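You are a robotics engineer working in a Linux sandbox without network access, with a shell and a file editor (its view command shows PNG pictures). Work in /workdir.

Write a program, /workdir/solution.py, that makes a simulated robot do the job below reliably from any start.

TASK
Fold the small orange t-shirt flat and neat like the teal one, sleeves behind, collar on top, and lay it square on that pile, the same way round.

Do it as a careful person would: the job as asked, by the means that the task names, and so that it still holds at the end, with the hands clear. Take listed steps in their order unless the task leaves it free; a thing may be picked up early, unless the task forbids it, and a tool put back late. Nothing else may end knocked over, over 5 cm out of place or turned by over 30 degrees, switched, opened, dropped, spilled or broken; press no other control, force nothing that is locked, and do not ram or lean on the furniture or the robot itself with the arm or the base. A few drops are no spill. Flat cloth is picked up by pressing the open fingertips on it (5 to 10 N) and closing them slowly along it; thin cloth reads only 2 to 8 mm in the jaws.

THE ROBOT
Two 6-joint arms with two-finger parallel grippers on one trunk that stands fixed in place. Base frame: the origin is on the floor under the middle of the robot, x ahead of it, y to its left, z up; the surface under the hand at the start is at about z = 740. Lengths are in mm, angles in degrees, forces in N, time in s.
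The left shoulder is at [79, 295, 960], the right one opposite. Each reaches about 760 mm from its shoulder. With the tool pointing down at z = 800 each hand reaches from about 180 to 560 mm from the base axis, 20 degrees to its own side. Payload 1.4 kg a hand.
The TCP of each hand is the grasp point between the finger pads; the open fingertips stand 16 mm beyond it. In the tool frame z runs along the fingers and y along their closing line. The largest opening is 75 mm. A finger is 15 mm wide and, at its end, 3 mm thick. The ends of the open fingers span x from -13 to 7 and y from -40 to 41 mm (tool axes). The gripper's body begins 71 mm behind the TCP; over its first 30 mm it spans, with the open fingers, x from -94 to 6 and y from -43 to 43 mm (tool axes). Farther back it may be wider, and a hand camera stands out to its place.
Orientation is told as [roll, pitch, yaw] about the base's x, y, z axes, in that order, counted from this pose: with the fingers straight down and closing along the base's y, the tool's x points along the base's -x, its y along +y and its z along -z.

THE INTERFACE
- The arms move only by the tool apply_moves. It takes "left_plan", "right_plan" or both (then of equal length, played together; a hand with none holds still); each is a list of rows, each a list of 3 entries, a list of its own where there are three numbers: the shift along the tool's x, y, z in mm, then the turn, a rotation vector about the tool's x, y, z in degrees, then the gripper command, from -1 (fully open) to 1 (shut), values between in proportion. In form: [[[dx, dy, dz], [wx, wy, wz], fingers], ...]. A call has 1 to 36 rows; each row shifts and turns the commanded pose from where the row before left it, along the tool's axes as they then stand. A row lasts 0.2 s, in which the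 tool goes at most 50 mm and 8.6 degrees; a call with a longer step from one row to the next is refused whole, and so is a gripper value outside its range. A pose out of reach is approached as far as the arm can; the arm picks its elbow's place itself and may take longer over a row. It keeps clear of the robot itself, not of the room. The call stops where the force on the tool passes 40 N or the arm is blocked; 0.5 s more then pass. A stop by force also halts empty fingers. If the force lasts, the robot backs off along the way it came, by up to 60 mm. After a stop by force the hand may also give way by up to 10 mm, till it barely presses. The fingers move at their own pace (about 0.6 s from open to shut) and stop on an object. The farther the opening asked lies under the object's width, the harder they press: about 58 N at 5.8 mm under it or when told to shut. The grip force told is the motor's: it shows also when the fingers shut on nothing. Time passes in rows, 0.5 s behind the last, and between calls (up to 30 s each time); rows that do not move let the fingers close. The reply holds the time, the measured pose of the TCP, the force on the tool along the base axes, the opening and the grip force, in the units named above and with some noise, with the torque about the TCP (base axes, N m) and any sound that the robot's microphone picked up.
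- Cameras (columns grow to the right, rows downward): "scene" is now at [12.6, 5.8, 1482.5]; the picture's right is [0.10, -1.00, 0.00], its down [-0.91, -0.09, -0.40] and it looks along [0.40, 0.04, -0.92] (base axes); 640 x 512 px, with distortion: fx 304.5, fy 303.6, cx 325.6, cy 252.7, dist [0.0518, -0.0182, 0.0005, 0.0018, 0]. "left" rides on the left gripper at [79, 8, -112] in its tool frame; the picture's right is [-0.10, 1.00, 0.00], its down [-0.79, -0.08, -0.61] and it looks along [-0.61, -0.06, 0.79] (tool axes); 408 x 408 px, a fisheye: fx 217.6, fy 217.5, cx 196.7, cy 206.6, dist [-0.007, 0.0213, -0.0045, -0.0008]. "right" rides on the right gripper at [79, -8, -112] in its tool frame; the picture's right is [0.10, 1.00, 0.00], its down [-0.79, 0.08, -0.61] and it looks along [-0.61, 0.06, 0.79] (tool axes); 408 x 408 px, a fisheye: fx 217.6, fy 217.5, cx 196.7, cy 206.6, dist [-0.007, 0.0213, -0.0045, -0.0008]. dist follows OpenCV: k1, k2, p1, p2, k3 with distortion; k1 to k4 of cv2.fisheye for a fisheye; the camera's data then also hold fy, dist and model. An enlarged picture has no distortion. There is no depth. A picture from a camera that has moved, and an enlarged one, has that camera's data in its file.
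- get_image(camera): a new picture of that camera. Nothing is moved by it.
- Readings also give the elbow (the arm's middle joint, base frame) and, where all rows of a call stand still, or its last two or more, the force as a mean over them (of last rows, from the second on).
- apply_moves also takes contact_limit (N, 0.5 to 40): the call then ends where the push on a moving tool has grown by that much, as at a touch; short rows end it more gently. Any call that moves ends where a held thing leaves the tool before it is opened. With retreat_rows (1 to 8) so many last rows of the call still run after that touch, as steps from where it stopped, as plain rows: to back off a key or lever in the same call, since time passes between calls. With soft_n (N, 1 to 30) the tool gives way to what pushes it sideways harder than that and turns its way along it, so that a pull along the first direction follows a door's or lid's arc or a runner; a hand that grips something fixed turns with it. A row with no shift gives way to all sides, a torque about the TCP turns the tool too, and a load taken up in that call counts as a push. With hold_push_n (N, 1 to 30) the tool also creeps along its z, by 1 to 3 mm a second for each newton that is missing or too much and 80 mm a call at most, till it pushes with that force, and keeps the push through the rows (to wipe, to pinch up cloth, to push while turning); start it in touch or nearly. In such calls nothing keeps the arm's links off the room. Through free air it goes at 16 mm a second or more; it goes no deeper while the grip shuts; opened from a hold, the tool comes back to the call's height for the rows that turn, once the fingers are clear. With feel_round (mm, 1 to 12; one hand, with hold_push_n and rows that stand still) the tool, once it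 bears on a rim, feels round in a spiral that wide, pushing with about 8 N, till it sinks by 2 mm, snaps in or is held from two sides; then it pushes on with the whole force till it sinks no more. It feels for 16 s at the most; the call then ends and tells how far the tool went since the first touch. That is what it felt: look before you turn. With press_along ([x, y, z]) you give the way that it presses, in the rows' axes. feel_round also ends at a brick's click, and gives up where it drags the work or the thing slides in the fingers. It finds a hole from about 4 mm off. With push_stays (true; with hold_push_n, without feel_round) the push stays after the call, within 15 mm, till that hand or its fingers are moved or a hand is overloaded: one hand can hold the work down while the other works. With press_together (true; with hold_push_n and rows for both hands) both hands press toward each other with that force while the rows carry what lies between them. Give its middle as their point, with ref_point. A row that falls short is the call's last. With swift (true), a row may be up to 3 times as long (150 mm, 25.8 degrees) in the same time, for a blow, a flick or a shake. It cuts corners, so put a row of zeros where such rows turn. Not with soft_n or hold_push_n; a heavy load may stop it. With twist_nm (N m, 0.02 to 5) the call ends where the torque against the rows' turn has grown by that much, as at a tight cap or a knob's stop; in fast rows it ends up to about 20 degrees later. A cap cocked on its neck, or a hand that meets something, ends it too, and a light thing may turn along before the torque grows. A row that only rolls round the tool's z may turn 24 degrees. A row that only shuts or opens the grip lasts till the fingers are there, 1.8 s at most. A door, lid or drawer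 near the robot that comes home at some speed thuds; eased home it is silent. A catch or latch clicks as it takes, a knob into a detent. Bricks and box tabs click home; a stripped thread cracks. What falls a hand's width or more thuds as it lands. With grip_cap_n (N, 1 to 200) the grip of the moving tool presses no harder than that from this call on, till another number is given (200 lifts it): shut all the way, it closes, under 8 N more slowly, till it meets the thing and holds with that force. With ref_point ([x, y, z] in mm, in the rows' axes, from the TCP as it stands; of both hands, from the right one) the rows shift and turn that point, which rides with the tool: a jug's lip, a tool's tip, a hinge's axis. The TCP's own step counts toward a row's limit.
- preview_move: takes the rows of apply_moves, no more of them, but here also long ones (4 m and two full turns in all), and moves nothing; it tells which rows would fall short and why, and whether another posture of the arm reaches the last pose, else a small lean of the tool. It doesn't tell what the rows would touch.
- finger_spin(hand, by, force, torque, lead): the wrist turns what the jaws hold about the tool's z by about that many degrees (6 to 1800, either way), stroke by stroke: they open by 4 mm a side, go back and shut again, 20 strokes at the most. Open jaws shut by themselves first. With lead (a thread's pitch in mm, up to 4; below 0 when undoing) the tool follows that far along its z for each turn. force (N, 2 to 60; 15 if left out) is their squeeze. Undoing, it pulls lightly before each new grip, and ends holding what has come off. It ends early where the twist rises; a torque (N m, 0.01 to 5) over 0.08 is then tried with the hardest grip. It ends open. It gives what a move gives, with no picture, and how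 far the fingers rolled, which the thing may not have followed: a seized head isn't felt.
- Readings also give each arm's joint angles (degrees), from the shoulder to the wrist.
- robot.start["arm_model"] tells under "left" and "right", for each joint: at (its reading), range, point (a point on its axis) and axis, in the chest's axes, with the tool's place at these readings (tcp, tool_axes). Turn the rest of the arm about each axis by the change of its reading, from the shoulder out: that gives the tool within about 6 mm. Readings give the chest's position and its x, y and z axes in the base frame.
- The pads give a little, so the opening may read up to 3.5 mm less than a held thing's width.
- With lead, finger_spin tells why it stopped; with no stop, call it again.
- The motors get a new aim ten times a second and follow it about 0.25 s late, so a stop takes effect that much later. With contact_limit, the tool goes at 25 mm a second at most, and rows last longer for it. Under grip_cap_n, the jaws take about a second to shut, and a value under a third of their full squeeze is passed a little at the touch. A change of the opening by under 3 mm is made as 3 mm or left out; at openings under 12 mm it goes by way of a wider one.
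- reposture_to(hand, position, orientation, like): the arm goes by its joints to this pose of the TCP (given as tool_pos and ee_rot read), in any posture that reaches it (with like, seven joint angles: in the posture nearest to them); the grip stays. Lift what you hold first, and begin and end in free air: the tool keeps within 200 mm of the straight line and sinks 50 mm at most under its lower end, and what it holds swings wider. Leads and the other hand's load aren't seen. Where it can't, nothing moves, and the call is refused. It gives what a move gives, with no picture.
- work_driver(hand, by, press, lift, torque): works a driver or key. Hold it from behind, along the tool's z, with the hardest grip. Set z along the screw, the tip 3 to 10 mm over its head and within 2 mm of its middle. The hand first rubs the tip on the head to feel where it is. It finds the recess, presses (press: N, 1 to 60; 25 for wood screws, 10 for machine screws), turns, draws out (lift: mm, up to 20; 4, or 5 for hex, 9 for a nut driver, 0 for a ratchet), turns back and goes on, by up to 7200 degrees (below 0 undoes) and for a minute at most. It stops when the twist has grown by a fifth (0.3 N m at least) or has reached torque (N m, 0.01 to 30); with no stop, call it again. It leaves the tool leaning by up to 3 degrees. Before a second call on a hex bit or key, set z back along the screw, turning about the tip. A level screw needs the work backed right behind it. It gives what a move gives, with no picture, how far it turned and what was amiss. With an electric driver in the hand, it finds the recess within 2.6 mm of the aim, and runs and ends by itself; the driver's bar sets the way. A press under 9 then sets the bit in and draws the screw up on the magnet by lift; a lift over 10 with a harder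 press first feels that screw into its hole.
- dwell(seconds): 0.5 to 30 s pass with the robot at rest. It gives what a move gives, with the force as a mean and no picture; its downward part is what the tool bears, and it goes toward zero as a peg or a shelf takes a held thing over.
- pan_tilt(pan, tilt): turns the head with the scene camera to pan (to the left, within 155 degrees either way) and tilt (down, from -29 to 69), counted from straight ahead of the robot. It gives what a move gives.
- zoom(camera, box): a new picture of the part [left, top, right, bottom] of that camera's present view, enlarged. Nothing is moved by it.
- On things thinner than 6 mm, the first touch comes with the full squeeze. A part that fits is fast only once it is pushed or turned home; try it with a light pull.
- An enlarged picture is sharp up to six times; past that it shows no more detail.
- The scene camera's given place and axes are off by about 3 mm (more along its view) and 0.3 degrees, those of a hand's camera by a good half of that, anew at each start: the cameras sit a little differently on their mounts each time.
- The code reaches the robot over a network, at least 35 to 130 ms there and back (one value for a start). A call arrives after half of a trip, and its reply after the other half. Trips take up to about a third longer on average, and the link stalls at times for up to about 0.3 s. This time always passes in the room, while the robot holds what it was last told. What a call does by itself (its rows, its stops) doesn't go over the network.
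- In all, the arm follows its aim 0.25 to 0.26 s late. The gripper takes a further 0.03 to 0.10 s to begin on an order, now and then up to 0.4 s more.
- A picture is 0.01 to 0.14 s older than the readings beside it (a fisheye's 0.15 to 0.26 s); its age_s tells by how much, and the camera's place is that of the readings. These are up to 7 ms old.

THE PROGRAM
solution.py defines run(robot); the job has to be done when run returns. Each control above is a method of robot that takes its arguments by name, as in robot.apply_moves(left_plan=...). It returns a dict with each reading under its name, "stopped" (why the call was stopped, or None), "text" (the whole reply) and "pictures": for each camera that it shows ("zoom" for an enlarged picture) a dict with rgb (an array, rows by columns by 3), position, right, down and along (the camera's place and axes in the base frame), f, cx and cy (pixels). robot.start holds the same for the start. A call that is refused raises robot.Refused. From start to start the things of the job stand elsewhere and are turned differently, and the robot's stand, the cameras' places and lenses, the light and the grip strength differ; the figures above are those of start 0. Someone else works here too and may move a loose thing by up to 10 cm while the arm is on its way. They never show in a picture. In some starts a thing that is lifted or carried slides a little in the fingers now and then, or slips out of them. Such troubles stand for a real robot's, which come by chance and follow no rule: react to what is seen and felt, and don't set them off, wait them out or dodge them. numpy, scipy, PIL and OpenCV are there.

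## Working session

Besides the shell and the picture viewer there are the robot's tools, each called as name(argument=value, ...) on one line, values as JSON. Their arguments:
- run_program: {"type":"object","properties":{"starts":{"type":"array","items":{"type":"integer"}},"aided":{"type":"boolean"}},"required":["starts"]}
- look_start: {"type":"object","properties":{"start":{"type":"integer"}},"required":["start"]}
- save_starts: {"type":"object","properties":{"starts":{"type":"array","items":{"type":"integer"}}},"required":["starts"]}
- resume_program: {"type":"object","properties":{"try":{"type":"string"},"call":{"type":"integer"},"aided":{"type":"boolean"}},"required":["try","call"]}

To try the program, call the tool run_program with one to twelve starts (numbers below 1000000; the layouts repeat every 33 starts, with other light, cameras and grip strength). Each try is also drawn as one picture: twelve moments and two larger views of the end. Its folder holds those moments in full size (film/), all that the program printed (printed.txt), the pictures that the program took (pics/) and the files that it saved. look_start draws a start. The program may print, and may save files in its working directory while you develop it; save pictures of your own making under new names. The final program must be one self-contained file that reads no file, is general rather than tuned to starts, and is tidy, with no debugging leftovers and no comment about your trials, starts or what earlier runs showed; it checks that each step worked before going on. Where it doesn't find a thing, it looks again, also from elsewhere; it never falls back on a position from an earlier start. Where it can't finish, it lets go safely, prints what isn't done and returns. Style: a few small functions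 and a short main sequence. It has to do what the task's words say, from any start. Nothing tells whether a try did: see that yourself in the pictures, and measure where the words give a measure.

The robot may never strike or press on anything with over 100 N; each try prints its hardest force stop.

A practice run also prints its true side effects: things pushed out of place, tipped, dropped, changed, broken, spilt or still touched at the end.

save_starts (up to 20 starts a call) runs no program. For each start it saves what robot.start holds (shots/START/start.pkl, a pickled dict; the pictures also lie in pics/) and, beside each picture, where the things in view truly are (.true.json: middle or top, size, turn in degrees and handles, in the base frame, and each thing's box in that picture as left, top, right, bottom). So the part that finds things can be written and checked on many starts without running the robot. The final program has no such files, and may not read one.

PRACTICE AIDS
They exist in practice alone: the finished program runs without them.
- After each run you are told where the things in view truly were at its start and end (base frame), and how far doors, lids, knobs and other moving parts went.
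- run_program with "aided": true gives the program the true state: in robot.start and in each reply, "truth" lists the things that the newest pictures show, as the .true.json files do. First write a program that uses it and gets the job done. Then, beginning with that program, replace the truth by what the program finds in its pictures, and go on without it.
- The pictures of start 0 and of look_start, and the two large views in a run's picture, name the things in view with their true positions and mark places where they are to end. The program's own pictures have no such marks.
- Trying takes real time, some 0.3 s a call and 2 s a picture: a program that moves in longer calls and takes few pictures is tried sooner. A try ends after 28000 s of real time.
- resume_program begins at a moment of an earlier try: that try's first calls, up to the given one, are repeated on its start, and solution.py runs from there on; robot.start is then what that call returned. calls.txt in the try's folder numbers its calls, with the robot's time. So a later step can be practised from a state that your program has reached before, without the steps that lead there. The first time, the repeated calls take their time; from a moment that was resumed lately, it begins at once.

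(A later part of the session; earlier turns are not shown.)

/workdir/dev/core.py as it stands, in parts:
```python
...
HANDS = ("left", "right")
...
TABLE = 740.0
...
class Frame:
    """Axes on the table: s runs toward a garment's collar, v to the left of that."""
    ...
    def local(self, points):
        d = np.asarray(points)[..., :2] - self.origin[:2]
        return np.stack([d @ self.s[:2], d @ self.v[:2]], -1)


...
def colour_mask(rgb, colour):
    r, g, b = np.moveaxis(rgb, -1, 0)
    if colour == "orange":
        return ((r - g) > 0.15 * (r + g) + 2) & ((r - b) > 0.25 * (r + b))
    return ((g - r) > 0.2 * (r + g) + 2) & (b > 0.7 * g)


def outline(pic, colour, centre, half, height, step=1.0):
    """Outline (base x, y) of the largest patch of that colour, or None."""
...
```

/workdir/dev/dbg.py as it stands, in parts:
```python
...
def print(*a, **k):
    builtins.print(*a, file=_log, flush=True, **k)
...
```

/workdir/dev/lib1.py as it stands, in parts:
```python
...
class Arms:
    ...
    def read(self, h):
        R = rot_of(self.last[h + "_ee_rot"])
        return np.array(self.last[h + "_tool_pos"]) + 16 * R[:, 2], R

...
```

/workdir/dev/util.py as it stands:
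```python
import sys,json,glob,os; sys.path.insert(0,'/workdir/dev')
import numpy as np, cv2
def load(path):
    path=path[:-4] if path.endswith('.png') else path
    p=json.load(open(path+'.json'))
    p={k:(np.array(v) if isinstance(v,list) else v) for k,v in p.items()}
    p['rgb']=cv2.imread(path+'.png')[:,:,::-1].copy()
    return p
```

```bash
cd /workdir/dev; cat > pnp.py <<'EOF'
from util import *
from core import *
import re, pickle
from scipy.optimize import least_squares
from scipy.ndimage import map_coordinates
CAM={'left':np.array([79,8,-112.]),'right':np.array([79,-8,-112.])}
CAX={'left':np.array([[-0.10,1.0,0],[-0.79,-0.08,-0.61],[-0.61,-0.06,0.79]]),'right':np.array([[0.10,1.0,0],[-0.79,0.08,-0.61],[-0.61,0.06,0.79]])}
def toolpose(p,h):
    C=np.array([p['right'],p['down'],p['along']]).T
    U,_,Vt=np.linalg.svd(C@CAX[h]); R=U@Vt
    return p['position']-R@CAM[h]+16*R[:,2],R
def rays(p,uv):
    K=np.array([[p['f'],0,p['cx']],[0,p['fy'],p['cy']],[0,0,1.]])
    xy=cv2.fisheye.undistortPoints(uv[None].astype(float),K,np.array(p['dist'],float))[0]
    d=xy[:,:1]*p['right']+xy[:,1:]*p['down']+p['along']
    return d/np.linalg.norm(d,axis=1,keepdims=True)
def border(p):
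    rgb=cv2.GaussianBlur(p['rgb'].astype(np.float32),(0,0),0.7)
    pale=rgb.min(2); white=rgb[pale>=np.percentile(pale,90)].mean(0); rgb=rgb*(200/white)
    cloth=colour_mask(rgb,'orange').astype(np.uint8)
    cloth=cv2.morphologyEx(cloth,cv2.MORPH_OPEN,np.ones((3,3),np.uint8))
    dark=((rgb.mean(2)<75)&(cloth==0)).astype(np.uint8)
    dark=cv2.morphologyEx(dark,cv2.MORPH_OPEN,np.ones((3,3),np.uint8))
    e=(cloth>cv2.erode(cloth,np.ones((3,3),np.uint8)))&(cv2.dilate(dark,np.ones((9,9),np.uint8))==0)
    e[:4]=e[-4:]=0; e[:,:4]=e[:,-4:]=0
    return np.argwhere(e)[:,::-1]
def fitpose(p,h,points,z=3,free=False):
    tip,R=toolpose(p,h); uv=border(p); d=rays(p,uv)
    keep=d[:,2]<-0.25; d=d[keep]; uv=uv[keep]
    if len(d)<30: return None
    o=np.floor(points.min(0))-150; m=np.zeros(np.int32(np.ptp(points,axis=0)+300),np.uint8)
    cv2.fillPoly(m,[np.int32(np.round(points-o))[:,::-1].copy()],1)
    sdf=cv2.GaussianBlur(distance_transform_edt(1-m)-distance_transform_edt(m),(0,0),1.5)
    arm=p['position']-tip
    def ground(x):
        dR=Rotation.from_rotvec(np.radians(x[:3])).as_matrix()
        c=np.array([tip[0]+x[3],tip[1]+x[4],TABLE+2+x[5]])+dR@arm; e=d@dR.T
        t=(TABLE+z-c[2])/np.minimum(e[:,2],-0.05)
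        return (c+e*t[:,None])[:,:2],t
    def res(x):
        g,t=ground(x)
        return np.r_[map_coordinates(sdf,(g-o).T,order=1,mode='nearest')/np.hypot(1,(t/200)**2), x[:3]/3, x[5]*(0.3 if free else 3)]
    x=np.zeros(6)
    for fs in (10,3,1): x=least_squares(res,x,loss='cauchy',f_scale=fs,diff_step=None,x_scale=[1,1,1,3,3,3]).x
    r=res(x)[:-4]
    return dict(x=x,tip=tip,R=R,Rt=Rotation.from_rotvec(np.radians(x[:3])).as_matrix()@R,inl=(np.abs(r)<1.5).mean(),n=len(r),g=ground(x)[0],uv=uv)
def groups(d):
    out=[];z=None;cur={}
    for f in sorted(glob.glob(d+'/pics/*.png'))[3:]:
        k=f.split('_')[-1][:-4]
        if k in HANDS: cur[k]=f
        else:
            if len(cur)==2: out.append((z,cur))
            cur={}
            if k=='zoom': z=f
    return out
if __name__=='__main__':
  rows=[]
  for run in sys.argv[1].split(','):
    for d in sorted(glob.glob(f'/workdir/runs/{run}_start*'),key=lambda d:int(d.split('start')[-1])):
        L=open(d+'/log.txt').read().split('\n'); ev=[]; side=1
        for l in L:
            if l.startswith('frame'): fr=[float(x) for x in re.findall(r'-?[\d.]+',l)[:3]]
            if l.startswith('pressed'): pr=l
            if l.startswith('shut'): sh=l
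            if l.startswith('lifted'): ev.append((side,fr,pr,locals().get('sh',pr),l)); 
            if l.startswith('over'): side+=1
        for (side,fr,pr,sh,l),(z,cur) in zip(ev,groups(d)):
            if side>2: break
            pts=outline(load(z),'orange',(430,50),400,3)
            F=Frame(fr[:2],fr[2]); sg=1 if side==1 else -1
            for i,h in enumerate(HANDS):
                r=fitpose(load(cur[h]),h,pts)
                if r is None: continue
                def tilt(R):
                    y=R[:,1]*np.sign(R[:,1]@F.v*sg); return -np.degrees(np.arcsin(y[2]))
                def pos(s): return np.array([float(x) for x in re.findall(r'-?\d+',s.split('|')[1+i])[:6]])
                loc=F.local(r['tip'][:2]+r['x'][3:5]); lo=F.local(pts)
                ed=np.max(sg*lo[np.abs(lo[:,0]-loc[0])<3,1],initial=0)
                rows.append(dict(run=run,st=d.split('start')[-1],side=side,h=h,w=float(re.findall(r'w([\d.]+)',l)[i]),read=tilt(r['R']),true=tilt(r['Rt']),inl=r['inl'],n=r['n'],x=r['x'],
                     mv=(pos(sh)-pos(pr))[:2]@F.v[:2]*sg, give=pos(pr)[5], inset=ed-sg*loc[1]-16.5, s=loc[0], pitch=np.degrees(np.arcsin(r['Rt'][2,0])), f=cur[h], z=z))
  pickle.dump(rows,open('pnp.pkl','wb'))
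  for side in (1,2):
    for h in HANDS:
        print('== side',side,h,'(tilt>0: outer finger lower)')
        for r in sorted([r for r in rows if r['side']==side and r['h']==h],key=lambda r:r['true']):
            print(r['run'],r['st'].rjust(3),'w %.1f true %5.1f read %5.1f pitch %5.1f mv %3.0f give %2.0f inset %3.0f s %3.0f inl %.2f'%(r['w'],r['true'],r['read'],r['pitch'],r['mv'],r['give'],r['inset'],r['s'],r['inl']),'' if r['w']>1.3 else '  <<<')
EOF
time python3 pnp.py 043,046,047,051 > pnp.txt; awk '/side 1 left/,/side 1 right/' pnp.txt;  awk '/side 2 left/,/side 2 right/' pnp.txt
```

```text
== side 1 left (tilt>0: outer finger lower)
051 138 w 0.0 true  -8.0 read  -5.3 pitch  -0.5 mv  -5 give 12 inset   8 s 331 inl 1.00   <<<
047 120 w 3.4 true  -5.3 read   1.4 pitch   3.4 mv  -0 give 13 inset  10 s 324 inl 1.00 
051 164 w 2.0 true  -5.3 read   0.6 pitch   0.5 mv  -6 give 14 inset  18 s 334 inl 1.00 
051 157 w 0.0 true  -5.1 read  -5.5 pitch  -3.3 mv  -4 give 14 inset  18 s 317 inl 1.00   <<<
043  57 w 2.0 true  -4.3 read   0.5 pitch   2.0 mv -376 give 13 inset  13 s 330 inl 1.00 
051 164 w 0.0 true  -3.5 read  -5.0 pitch   2.2 mv  -3 give 14 inset  13 s 330 inl 1.00   <<<
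051 164 w 0.0 true  -2.8 read  -2.1 pitch   2.3 mv  -5 give 14 inset  13 s 326 inl 1.00   <<<
043  65 w 2.2 true  -2.7 read   0.7 pitch   1.6 mv -379 give 17 inset  11 s 332 inl 1.00 
051 145 w 1.8 true  -2.6 read  -2.2 pitch   3.9 mv  -5 give 13 inset  15 s 329 inl 1.00 
051 138 w 0.0 true  -2.4 read  -2.1 pitch   1.0 mv  -7 give 12 inset  16 s 329 inl 1.00   <<<
051 152 w 1.7 true  -2.4 read  -2.3 pitch  -1.4 mv  -5 give 13 inset  16 s 328 inl 1.00 
047 103 w 2.1 true  -2.2 read   3.7 pitch   5.5 mv  -1 give 12 inset  15 s 333 inl 0.99 
051 140 w 1.8 true  -2.0 read  -2.2 pitch  -1.5 mv  -5 give 13 inset  15 s 325 inl 1.00 
051 157 w 0.0 true  -2.0 read  -2.5 pitch  -3.9 mv  -6 give 14 inset  16 s 328 inl 1.00   <<<
043  54 w 1.8 true  -1.6 read   0.7 pitch   4.6 mv -383 give 13 inset  13 s 332 inl 0.96 
051 156 w 1.8 true  -1.2 read  -2.4 pitch   2.0 mv  -3 give 13 inset  14 s 329 inl 1.00 
051 137 w 1.9 true  -1.1 read  -2.3 pitch   0.6 mv  -6 give 13 inset  17 s 329 inl 1.00 
043  65 w 0.0 true  -0.9 read   0.5 pitch   2.3 mv -375 give 14 inset  14 s 328 inl 1.00   <<<
046  87 w 2.0 true  -0.7 read   0.9 pitch   4.3 mv -380 give 13 inset  14 s 329 inl 1.00 
051 144 w 1.7 true  -0.3 read  -2.1 pitch   2.5 mv  -4 give 13 inset  15 s 332 inl 1.00 
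051 147 w 3.1 true  -0.3 read  -2.2 pitch   3.0 mv  -4 give 12 inset  12 s 326 inl 1.00 
051 138 w 3.8 true  -0.1 read   0.3 pitch   0.8 mv  -5 give 12 inset   6 s 331 inl 1.00 
046  98 w 2.0 true   0.0 read   0.7 pitch   1.9 mv -380 give 13 inset  14 s 324 inl 0.99 
051 149 w 2.0 true   0.1 read  -2.5 pitch  -2.4 mv  -4 give 14 inset  16 s 328 inl 0.99 
043  39 w 2.8 true   0.3 read   0.8 pitch   1.1 mv -378 give 11 inset  11 s 327 inl 1.00 
047 131 w 2.0 true   0.7 read   3.5 pitch   2.9 mv  -3 give 13 inset  16 s 323 inl 1.00 
043  49 w 1.7 true   0.8 read   0.2 pitch   4.9 mv -389 give 11 inset  14 s 329 inl 1.00 
046  91 w 1.2 true   0.8 read   0.4 pitch  -4.2 mv -355 give 14 inset  16 s 327 inl 1.00   <<<
051 157 w 3.1 true   0.8 read   0.2 pitch  -3.7 mv  -3 give 14 inset  10 s 319 inl 0.99 
046  77 w 1.7 true   0.9 read   0.3 pitch  -1.3 mv -355 give 14 inset  13 s 329 inl 1.00 
043  44 w 1.9 true   1.0 read   0.3 pitch  -1.4 mv -360 give 13 inset  14 s 331 inl 0.99 
046  91 w 2.4 true   1.0 read   0.3 pitch  -3.9 mv -354 give 16 inset  13 s 303 inl 0.89 
043  58 w 1.8 true   1.1 read   0.5 pitch  -3.7 mv -356 give 13 inset  16 s 328 inl 1.00 
046  72 w 2.3 true   1.1 read   0.4 pitch   1.8 mv -367 give 12 inset  13 s 332 inl 1.00 
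043  38 w 2.0 true   1.1 read   0.6 pitch  -0.4 mv -375 give 13 inset  17 s 328 inl 0.99 
043  35 w 1.8 true   1.4 read   0.1 pitch   1.8 mv -377 give 13 inset  15 s 328 inl 1.00 
043  33 w 2.9 true   1.4 read   0.2 pitch  -1.6 mv   0 give 13 inset  15 s 327 inl 0.99 
046  90 w 2.2 true   1.6 read   0.6 pitch   1.6 mv -373 give 13 inset  15 s 330 inl 1.00 
046  71 w 2.0 true   1.6 read   0.7 pitch   0.2 mv -376 give 13 inset  16 s 328 inl 1.00 
046  68 w 2.5 true   1.6 read   0.4 pitch   2.3 mv -377 give 12 inset  14 s 328 inl 1.00 
046  66 w 2.5 true   1.9 read   0.3 pitch  -1.7 mv -363 give 14 inset  14 s 325 inl 0.99 
043  51 w 2.9 true   2.4 read   0.1 pitch  -1.3 mv -369 give 13 inset  12 s 326 inl 1.00 
046  84 w 2.0 true   2.6 read   0.4 pitch  -1.2 mv -363 give 13 inset  14 s 326 inl 0.98 
047 105 w 3.0 true   2.7 read   3.2 pitch   1.0 mv  -0 give 12 inset  15 s 327 inl 1.00 
047 122 w 1.8 true   3.3 read   3.4 pitch   0.4 mv  -0 give 13 inset  17 s 332 inl 1.00 
046  80 w 1.9 true   3.3 read   0.6 pitch   1.8 mv -366 give 13 inset  14 s 328 inl 1.00 
047 117 w 2.9 true   3.4 read   1.2 pitch  -1.3 mv   0 give 13 inset   5 s 329 inl 1.00 
047 113 w 1.9 true   3.6 read   3.5 pitch  -0.2 mv   2 give 13 inset  14 s 328 inl 1.00 
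046  79 w 2.4 true   3.7 read   0.7 pitch   4.3 mv -381 give 12 inset  14 s 330 inl 1.00 
047 120 w 0.0 true   3.8 read   6.5 pitch   1.3 mv   2 give 11 inset   9 s 330 inl 1.00   <<<
047 114 w 0.0 true   4.2 read   6.6 pitch   3.1 mv   1 give 12 inset  16 s 330 inl 1.00   <<<
047 104 w 0.0 true   4.2 read   3.4 pitch   0.0 mv   1 give 13 inset  16 s 328 inl 1.00   <<<
047  99 w 0.0 true   4.9 read   3.1 pitch  -1.1 mv   2 give 13 inset  16 s 329 inl 1.00   <<<
047 124 w 0.0 true   6.6 read   6.4 pitch  -3.8 mv  -0 give 13 inset  15 s 328 inl 1.00   <<<
047 110 w 0.0 true   6.9 read   6.4 pitch  -1.4 mv   1 give 13 inset  15 s 328 inl 1.00   <<<
043  47 w 1.9 true   7.5 read   0.3 pitch   3.5 mv -368 give 13 inset  14 s 327 inl 0.79 
047 117 w 0.0 true   8.2 read   6.5 pitch  -1.0 mv   1 give 13 inset  13 s 329 inl 1.00   <<<
047 120 w 0.0 true   9.1 read  11.6 pitch   5.1 mv  -1 give 12 inset  15 s 331 inl 0.99   <<<
047 104 w 2.7 true   9.5 read   8.7 pitch   0.5 mv  -3 give 12 inset  11 s 336 inl 1.00 
047  99 w 1.6 true  10.4 read   8.7 pitch  -0.4 mv  -2 give 13 inset  15 s 319 inl 1.00 
047 114 w 2.6 true  12.1 read  11.9 pitch   2.2 mv  -4 give 13 inset  15 s 332 inl 0.99 
047 110 w 2.4 true  12.2 read  11.9 pitch  -0.5 mv  -2 give 13 inset  15 s 322 inl 1.00 
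047 124 w 2.0 true  12.6 read  11.7 pitch  -3.6 mv  -4 give 13 inset  10 s 316 inl 1.00 
047 117 w 0.8 true  14.0 read  12.0 pitch  -1.0 mv  -4 give 13 inset  15 s 339 inl 0.98   <<<
== side 1 right (tilt>0: outer finger lower)
== side 2 left (tilt>0: outer finger lower)
051 157 w 1.0 true  -9.3 read  -6.7 pitch  -4.3 mv   2 give 20 inset  15 s 324 inl 0.95   <<<
051 149 w 0.0 true  -9.0 read  -7.1 pitch   1.3 mv   3 give 21 inset  14 s 325 inl 0.99   <<<
051 152 w 0.6 true  -7.2 read  -7.4 pitch   2.3 mv   1 give 20 inset   7 s 324 inl 0.87   <<<
051 157 w 0.0 true  -6.6 read  -3.9 pitch  -3.9 mv   1 give 20 inset  17 s 327 inl 0.95   <<<
051 152 w 0.0 true  -6.5 read  -3.8 pitch  -2.9 mv   2 give 19 inset  15 s 333 inl 0.98   <<<
046  91 w 3.4 true  -6.3 read  -1.3 pitch  -5.2 mv  99 give 20 inset  14 s 326 inl 0.91 
051 140 w 0.0 true  -6.3 read  -7.1 pitch   3.4 mv   3 give 21 inset  12 s 319 inl 0.97   <<<
051 149 w 0.0 true  -5.7 read  -4.0 pitch   1.8 mv   2 give 20 inset  15 s 322 inl 0.98   <<<
051 137 w 3.1 true  -5.5 read  -3.8 pitch  -1.9 mv   2 give 19 inset  15 s 336 inl 0.94 
043  58 w 2.0 true  -4.0 read  -1.2 pitch  -4.1 mv  93 give 20 inset  10 s 314 inl 0.91 
043  33 w 2.6 true  -3.8 read  -0.7 pitch  -1.6 mv  -0 give 20 inset  16 s 330 inl 1.00 
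051 157 w 3.4 true  -3.3 read  -0.7 pitch  -5.8 mv   2 give 20 inset  18 s 327 inl 0.90 
051 140 w 0.0 true  -3.1 read  -3.8 pitch   4.4 mv   3 give 20 inset  12 s 321 inl 1.00   <<<
043  44 w 1.9 true  -2.9 read  -0.8 pitch  -3.2 mv  97 give 20 inset  15 s 336 inl 0.93 
047 124 w 2.4 true  -2.3 read  10.2 pitch -38.7 mv   1 give 19 inset  20 s 334 inl 1.00 
051 149 w 3.4 true  -2.3 read  -0.7 pitch   1.8 mv   4 give 20 inset   9 s 329 inl 0.97 
051 144 w 2.9 true  -2.1 read  -4.2 pitch   1.2 mv   4 give 20 inset  14 s 334 inl 0.98 
047 110 w 3.6 true  -1.8 read  -0.2 pitch  -1.1 mv   2 give 20 inset  13 s 319 inl 0.87 
051 145 w 2.6 true  -1.2 read  -3.9 pitch   0.6 mv   3 give 21 inset  10 s 324 inl 0.99 
047 117 w 3.5 true  -1.2 read  -0.6 pitch   1.8 mv   2 give 20 inset  10 s 328 inl 0.99 
047 104 w 3.1 true  -1.2 read  -3.1 pitch   2.5 mv   2 give 20 inset  11 s 327 inl 0.96 
046  66 w 3.1 true  -1.2 read  -0.9 pitch   2.8 mv  91 give 20 inset  11 s 325 inl 0.99 
046  84 w 3.0 true  -1.2 read  -0.9 pitch   2.5 mv 101 give 20 inset  11 s 325 inl 0.98 
051 156 w 1.8 true  -1.1 read  -3.9 pitch   2.2 mv   2 give 20 inset  13 s 326 inl 1.00 
051 147 w 3.1 true  -1.0 read  -3.8 pitch   0.8 mv   2 give 20 inset  12 s 336 inl 0.97 
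043  51 w 3.1 true  -0.9 read  -0.6 pitch   2.9 mv 101 give 19 inset  12 s 335 inl 1.00 
047 105 w 3.5 true  -0.9 read  -3.0 pitch  -0.7 mv   2 give 20 inset  14 s 339 inl 0.93 
051 140 w 2.3 true  -0.8 read  -1.1 pitch  32.1 mv   1 give 22 inset  12 s 323 inl 0.99 
051 138 w 2.7 true  -0.5 read  -4.0 pitch   3.4 mv   3 give 20 inset  14 s 337 inl 0.98 
046  77 w 2.6 true   0.1 read  -1.0 pitch   3.4 mv  91 give 21 inset  13 s 318 inl 0.98 
046  71 w 2.6 true   0.2 read  -0.8 pitch   1.9 mv  92 give 20 inset  11 s 331 inl 0.99 
043  38 w 3.0 true   0.3 read  -1.2 pitch   3.0 mv  92 give 20 inset  11 s 334 inl 0.98 
051 152 w 2.9 true   0.3 read  -1.0 pitch   4.0 mv   2 give 21 inset  12 s 328 inl 0.97 
043  35 w 3.6 true   0.4 read  -1.3 pitch   0.6 mv  70 give 21 inset  11 s 327 inl 0.99 
047 131 w 2.6 true   0.5 read  -2.8 pitch  -1.9 mv   4 give 19 inset  17 s 328 inl 0.89 
046  90 w 2.7 true   1.0 read  -1.1 pitch   1.1 mv  81 give 20 inset  12 s 326 inl 1.00 
046  79 w 3.7 true   1.0 read  -1.5 pitch  -0.6 mv  88 give 19 inset  12 s 328 inl 0.99 
046  68 w 3.8 true   1.2 read  -0.8 pitch   1.4 mv  80 give 21 inset  13 s 325 inl 0.98 
046  80 w 1.9 true   1.3 read  -1.3 pitch   2.4 mv  85 give 20 inset  13 s 329 inl 0.98 
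047 114 w 1.9 true   1.3 read  10.5 pitch -34.4 mv   1 give 19 inset  15 s 343 inl 0.97 
047  99 w 1.9 true   1.4 read   1.9 pitch   2.3 mv   3 give 20 inset  13 s 321 inl 1.00 
043  47 w 3.1 true   1.4 read  -1.1 pitch   2.3 mv  85 give 20 inset  10 s 332 inl 0.99 
043  49 w 1.9 true   1.5 read  -1.1 pitch  -1.5 mv  84 give 20 inset  13 s 336 inl 0.99 
047 124 w 0.0 true   1.6 read   4.7 pitch -16.4 mv   5 give 20 inset  15 s 324 inl 1.00   <<<
051 164 w 2.6 true   1.8 read  -4.2 pitch   4.4 mv   3 give 20 inset  14 s 332 inl 1.00 
043  39 w 2.2 true   2.1 read  -1.1 pitch   3.1 mv  95 give 20 inset  13 s 342 inl 0.98 
043  57 w 3.1 true   2.1 read  -1.0 pitch   2.4 mv  78 give 20 inset  12 s 332 inl 0.99 
046  72 w 3.1 true   2.3 read  -1.2 pitch   3.2 mv  85 give 20 inset  14 s 338 inl 0.99 
043  65 w 1.8 true   2.4 read  -1.8 pitch   1.4 mv  76 give 27 inset   8 s 345 inl 0.70 
043  54 w 2.9 true   2.5 read  -1.9 pitch   0.4 mv  80 give 24 inset   9 s 330 inl 0.94 
047 110 w 0.0 true   2.5 read   5.1 pitch  -3.4 mv   6 give 20 inset  12 s 335 inl 0.92   <<<
046  98 w 0.0 true   2.6 read  -1.8 pitch   1.9 mv  72 give 28 inset   9 s 327 inl 0.79   <<<
047 114 w 1.6 true   2.7 read  -0.1 pitch  -1.2 mv   5 give 20 inset   9 s 339 inl 0.82 
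043  54 w 0.0 true   2.8 read  -1.4 pitch   0.4 mv  77 give 20 inset  10 s 333 inl 0.99   <<<
046  98 w 0.0 true   3.0 read  -1.3 pitch   2.0 mv  89 give 24 inset  11 s 333 inl 0.87   <<<
046  87 w 2.6 true   3.1 read  -1.3 pitch   0.5 mv  77 give 21 inset  12 s 329 inl 1.00 
043  65 w 0.0 true   3.3 read  -1.7 pitch   2.5 mv  86 give 24 inset   9 s 335 inl 0.90   <<<
047 104 w 0.0 true   3.3 read   1.8 pitch   1.7 mv   4 give 19 inset  14 s 330 inl 0.99   <<<
047 122 w 0.7 true   3.6 read   2.1 pitch   2.0 mv   6 give 20 inset  11 s 330 inl 0.99   <<<
047 113 w 1.6 true   3.7 read   1.7 pitch   1.6 mv   3 give 20 inset  12 s 331 inl 0.98 
047 117 w 0.0 true   4.1 read   4.8 pitch   1.7 mv   4 give 20 inset  13 s 333 inl 1.00   <<<
046  98 w 0.0 true   4.2 read  -1.3 pitch   3.8 mv  86 give 20 inset  14 s 336 inl 0.98   <<<
047 105 w 0.0 true   4.7 read   2.0 pitch   2.7 mv   5 give 20 inset  13 s 339 inl 0.99   <<<
043  65 w 0.0 true   4.7 read  -0.9 pitch   4.1 mv  84 give 20 inset  13 s 340 inl 0.99   <<<
047 120 w 1.7 true   6.2 read  -2.2 pitch  41.0 mv   2 give 30 inset -22 s 328 inl 0.98 
047 110 w 0.0 true   6.9 read  10.1 pitch -19.3 mv   4 give 20 inset   8 s 338 inl 0.99   <<<
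047 131 w 0.0 true   7.0 read   1.8 pitch   3.6 mv   6 give 20 inset   9 s 325 inl 0.99   <<<
047 120 w 0.0 true   7.5 read   3.5 pitch   0.6 mv   2 give 19 inset  13 s 333 inl 0.99   <<<
047 105 w 0.0 true   7.6 read   7.1 pitch   1.5 mv   5 give 18 inset   8 s 330 inl 0.83   <<<
047 117 w 0.0 true   8.2 read  10.1 pitch  34.9 mv   2 give 19 inset  11 s 332 inl 0.92   <<<
047 122 w 1.8 true   8.2 read   6.9 pitch  10.6 mv   4 give 20 inset  11 s 336 inl 0.93 
047 103 w 0.0 true   8.2 read   3.2 pitch   0.8 mv   7 give 20 inset   9 s 325 inl 0.82   <<<
047 103 w 1.8 true   8.3 read   4.3 pitch  -1.6 mv  -1 give 33 inset   9 s 320 inl 0.80 
047 114 w 0.0 true   8.4 read   5.1 pitch   1.2 mv   5 give 20 inset  14 s 336 inl 0.98   <<<
047 104 w 0.0 true   8.6 read   6.8 pitch  11.3 mv   4 give 20 inset  11 s 321 inl 0.93   <<<
047 131 w 0.0 true  10.7 read   6.7 pitch -18.0 mv   2 give 20 inset   8 s 325 inl 0.96   <<<
== side 2 right (tilt>0: outer finger lower)
real	0m32.902s
user	0m30.362s
sys	0m2.825s
```

```bash
cd /workdir/dev; for s in 156 144 145 147; do echo == $s; grep -E "^(push|beside|teal|orange|LAID|down|across)" ../runs/051_start$s/log.txt | sed -E 's/ +/ /g' | cut -c1-150; done; ls ../runs/051_start156/pics/*png | tail -12; ls ../runs/051_start156/film; python3 - <<'EOF'
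import cv2,glob,numpy as np
T=[]
for s in (156,144,145):
    fs=sorted(glob.glob(f'/workdir/runs/051_start{s}/pics/*_right.png'))
    k=-2 if s!=145 else -6
    T.append(np.hstack([cv2.resize(cv2.imread(f),(520,520)) for f in (fs[k-1],fs[k],fs[k+1])]))
cv2.imwrite('a.png',np.vstack(T))
EOF
```

```text
== 156
teal [ 425. -558. 740.] -5.5 [219. 190.] goal [ 420. -290.] 8
push 90.0 268 -1 -7 13 open 75 z [-0.02 -0.26 -0.97] [-0.01 -0.09 -1. ] [-0.04 0.26 -0.97]
beside t=208/852 | r [ 418 -696 747] e[0 1 2] F[ 2 -1 -1] w74.6
pushed t=221/877 | r [ 443 -396 760] e[ 3 -13 10] F[ 2 -4 5] w74.6
teal [ 426. -300. 740.] 5.6 [219. 186.] goal [ 420. -290.] 8
across t=250/1012 | l [ 297 -234 848] e[2 1 6] F[1 0 1] w3.9 | r [ 308 -387 844] e[-2 3 -1] F[-2 0 -1] w4.4
down t=254/1052 | l [ 512 -216 805] e[-1 -2 9] F[ 1 -3 0] w3.9 | r [ 526 -371 801] e[-3 -2 4] F[-2 0 1] w4.4
LAID [-4. 8.] -0.7 [230. 224.] [-118. -107.] [111. 117.]
orange [ 421. -292. 740.] 4.8 [230. 224.] goal [ 422. -549.] -6
push -90.0 257 5 5 -11 open 75 z [ 0.02 -0.26 -0.97] [ 0.02 -0.26 -0.97] [-0.03 -0.26 -0.97]
beside t=291/1101 | r [ 415 -148 749] e[1 4 7] F[ 0 -1 1] w74.9
pushed t=304/1204 | r [ 439 -450 752] e[1 5 2] F[-3 1 0] w74.9
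orange [ 420. -565. 740.] -5.6 [233. 216.] goal [ 422. -549.] -6
== 144
teal [ 429. -481. 740.] 28.1 [220. 192.] goal [ 390. -310.] 4
push 90.0 175 -13 29 -24 open 75 z [ 0.08 -0.15 -0.98] [ 0. 0. -1.] [-0.02 0.26 -0.97]
beside t=163/656 | r [ 469 -619 747] e[0 0 3] F[0 1 0] w75.1
pushed t=173/670 | r [ 379 -420 758] e[ 8 -14 9] F[ 1 -3 5] w74.8
teal [ 411. -325. 740.] -4.2 [219. 186.] goal [ 390. -310.] 4
push -90.0 14 -8 23 3 open 75 z [-0.02 -0.26 -0.97] [-0.02 -0.26 -0.97] [-0.01 -0.26 -0.97]
beside t=185/682 | r [ 447 -186 747] e[3 1 4] F[-2 0 1] w75.1
pushed t=189/686 | r [ 426 -242 745] e[-1 2 -5] F[ 2 1 -1] w75.1
teal [ 407. -337. 740.] -1.6 [220. 186.] goal [ 390. -310.] 4
push 90.0 28 17 -60 5 open 75 z [ 0.01 0.26 -0.97] [ 0.01 0.26 -0.97] [-0.02 0.26 -0.97]
beside t=201/701 | r [ 464 -485 751] e[ 1 -6 7] F[1 0 1] w75.1
pushed t=205/705 | r [ 457 -405 745] e[ 0 -4 -4] F[ 2 -1 -1] w75.1
teal [ 406. -309. 740.] 3.3 [220. 187.] goal [ 390. -310.] 4
teal [ 406. -309. 740.] 3.3 [220. 187.] goal [ 390. -310.] 4
across t=258/978 | l [ 280 -246 847] e[2 0 4] F[-2 4 0] w2.0 | r [ 285 -384 844] e[-2 3 -1] F[-1 0 -1] w2.3
down t=262/1012 | l [ 497 -239 808] e[-1 -6 12] F[ 0 -1 0] w2.0 | r [ 502 -377 799] e[-4 -3 2] F[-3 1 1] w2.3
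LAID [-6. -7.] 0.6 [230. 201.] [-121. -108.] [108. 94.]
orange [ 400. -316. 740.] 4.0 [230. 202.] goal [ 426. -490.] 29
push -90.0 174 -31 -6 25 open 22 z [ 0.02 -0.26 -0.97] [ 0.02 -0.26 -0.97] [-0.18 -0.39 -0.9 ]
beside t=300/1066 | r [ 387 -176 745] e[3 1 3] F[0 0 1] w22.3
pushed t=310/1142 | r [ 366 -409 754] e[-3 2 0] F[-2 0 1] w22.3
orange [ 451. -496. 740.] 36.5 [221. 209.] goal [ 426. -490.] 29
== 145
teal [ 309. -456. 740.] 4.3 [220. 190.] goal [ 390. -250.] -16
push 90.0 213 -77 50 -20 open 75 z [-0.02 0.26 -0.97] [-0.02 0.26 -0.97] [ 0.07 0.25 -0.97]
beside t=158/652 | r [ 271 -603 749] e[ 1 -4 7] F[-2 1 1] w74.8
pushed t=170/669 | r [ 332 -333 747] e[-2 -3 -1] F[ 0 -2 0] w74.8
teal [ 400. -246. 740.] -11.9 [220. 183.] goal [ 390. -250.] -16
across t=196/805 | l [ 296 -143 847] e[2 1 4] F[ 0 -1 0] w1.8 | r [ 265 -292 846] e[4 6 1] F[2 0 0] w6.0
down t=200/846 | l [ 509 -194 799] e[-1 -4 4] F[ 3 -4 2] w1.8 | r [ 476 -339 800] e[-1 5 3] F[-3 1 0] w6.0
LAID [-3. 3.] -1.4 [225. 203.] [-114. -97.] [109. 107.]
orange [ 397. -243. 740.] -13.3 [225. 203.] goal [ 306. -453.] 3
push -90.0 217 -94 29 16 open 75 z [-0.06 -0.25 -0.97] [-0.06 -0.25 -0.97] [ 0.01 -0.26 -0.97]
beside t=235/912 | r [ 457 -111 749] e[-1 2 6] F[-2 -1 0] w75.0
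pushed t=248/1006 | r [ 308 -349 745] e[ 0 6 -2] F[ 1 1 -1] w75.0
orange [ 352. -454. 740.] 8.1 [218. 215.] goal [ 306. -453.] 3
push 90.0 49 30 -56 0 open 75 z [-0.01 0.09 -1. ] [-0.04 0.26 -0.97] [-0.04 0.26 -0.97]
beside t=259/1022 | r [ 427 -584 747] e[-1 1 3] F[-4 4 0] w75.0
pushed t=264/1049 | r [ 386 -500 745] e[ 1 -5 -5] F[ 1 -2 -1] w75.0
orange [ 335. -418. 740.] 6.3 [219. 212.] goal [ 306. -453.] 3
push -90.0 48 -29 60 -3 open 75 z [ 0.03 -0.26 -0.97] [ 0.03 -0.26 -0.97] [ 0.01 -0.26 -0.97]
beside t=276/1071 | r [ 384 -268 746] e[5 4 4] F[ 0 -1 1] w75.0
pushed t=280/1101 | r [ 367 -365 747] e[ 1 5 -2] F[1 1 0] w75.0
orange [ 336. -474. 740.] 4.3 [219. 214.] goal [ 306. -453.] 3
== 147
teal [ 551. -350. 740.] 10.7 [224. 191.] goal [ 490. -260.] 20
push 90.0 103 45 -56 9 open 43 z [ 0.3 -0.29 -0.91] [ 0.25 -0.22 -0.94] [ 0.09 -0.24 -0.97]
beside t=178/754 | r [ 628 -477 757] e[-3 0 6] F[0 0 0] w42.8
pushed t=185/766 | r [ 570 -341 753] e[ 5 -8 2] F[ 1 -1 -1] w42.8
teal [ 520. -262. 740.] 15.0 [224. 189.] goal [ 490. -260.] 20
push -90.0 10 -6 51 0 open 75 z [ 0.12 -0.24 -0.96] [ 0.07 -0.25 -0.97] [ 0.07 -0.25 -0.97]
beside t=198/781 | r [ 534 -114 752] e[ 1 -1 6] F[1 0 0] w74.8
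pushed t=202/786 | r [ 539 -167 747] e[-2 1 -4] F[ 2 2 -2] w74.8
teal [ 520. -274. 740.] 14.6 [224. 190.] goal [ 490. -260.] 20
push 90.0 22 13 -60 3 open 75 z [ 0.18 -0.31 -0.93] [ 0.14 -0.14 -0.98] [ 0.13 -0.23 -0.96]
beside t=216/800 | r [ 613 -396 755] e[ 0 -2 6] F[-4 0 0] w74.8
pushed t=220/805 | r [ 589 -333 761] e[ 3 -4 10] F[ 3 0 -1] w74.8
teal [ 515. -261. 740.] 15.2 [224. 189.] goal [ 490. -260.] 20
push -90.0 7 -4 53 0 open 75 z [ 0.12 -0.24 -0.96] [ 0.07 -0.25 -0.97] [ 0.07 -0.25 -0.97]
beside t=234/820 | r [ 529 -114 754] e[-1 -2 8] F[-1 -1 0] w74.8
pushed t=238/824 | r [ 538 -163 747] e[-1 1 -4] F[ 3 2 -1] w74.8
teal [ 516. -271. 740.] 14.3 [224. 190.] goal [ 490. -260.] 20
push 90.0 17 10 -60 2 open 70 z [ 0.19 -0.13 -0.97] [ 0.11 -0.24 -0.96] [ 0.12 -0.23 -0.96]
beside t=252/840 | r [ 608 -391 758] e[-1 0 8] F[-2 0 0] w70.0
pushed t=256/847 | r [ 589 -337 757] e[ 3 -6 5] F[-3 0 1] w70.0
teal [ 513. -262. 740.] 14.8 [224. 189.] goal [ 490. -260.] 20
push -90.0 8 -5 49 0 open 75 z [ 0.04 -0.17 -0.98] [ 0.07 -0.25 -0.97] [ 0.07 -0.25 -0.97]
beside t=270/867 | r [ 524 -116 751] e[-1 -2 7] F[-2 0 1] w74.8
pushed t=274/873 | r [ 531 -165 747] e[-1 1 -4] F[ 5 2 -1] w74.8
teal [ 513. -272. 740.] 14.4 [223. 189.] goal [ 490. -260.] 20
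push 90.0 18 11 -60 2 open 75 z [ 0.16 -0.23 -0.96] [ 0.12 -0.06 -0.99] [ 0.12 -0.23 -0.96]
beside t=288/891 | r [ 606 -395 757] e[ 1 -2 8] F[ 3 -1 0] w74.8
pushed t=292/896 | r [ 585 -335 759] e[ 2 -3 6] F[-2 0 1] w74.8
teal [ 508. -262. 740.] 14.3 [224. 189.] goal [ 550. -350.] 11
push -90.0 95 29 -23 -4 open 75 z [ 0.06 -0.25 -0.97] [ 0.06 -0.25 -0.97] [ 0.05 -0.25 -0.97]
beside t=305/910 | r [ 455 -129 752] e[4 3 8] F[-2 -3 0] w74.8
pushed t=312/917 | r [ 518 -256 757] e[1 4 7] F[-3 0 1] w74.8
teal [ 537. -358. 740.] 9.6 [224. 191.] goal [ 550. -350.] 11
../runs/051_start156/pics/213_zoom.png
../runs/051_start156/pics/220_scene.png
../runs/051_start156/pics/221_zoom.png
../runs/051_start156/pics/224_right.png
../runs/051_start156/pics/230_left.png
../runs/051_start156/pics/233_scene.png
../runs/051_start156/pics/234_zoom.png
../runs/051_start156/pics/236_scene.png
../runs/051_start156/pics/238_right.png
../runs/051_start156/pics/240_right.png
../runs/051_start156/pics/245_scene.png
../runs/051_start156/pics/246_zoom.png
00_0s.png
01_25s.png
02_52s.png
03_70s.png
04_97s.png
05_123s.png
06_156s.png
07_204s.png
08_232s.png
09_263s.png
10_290s.png
11_312s.png
```

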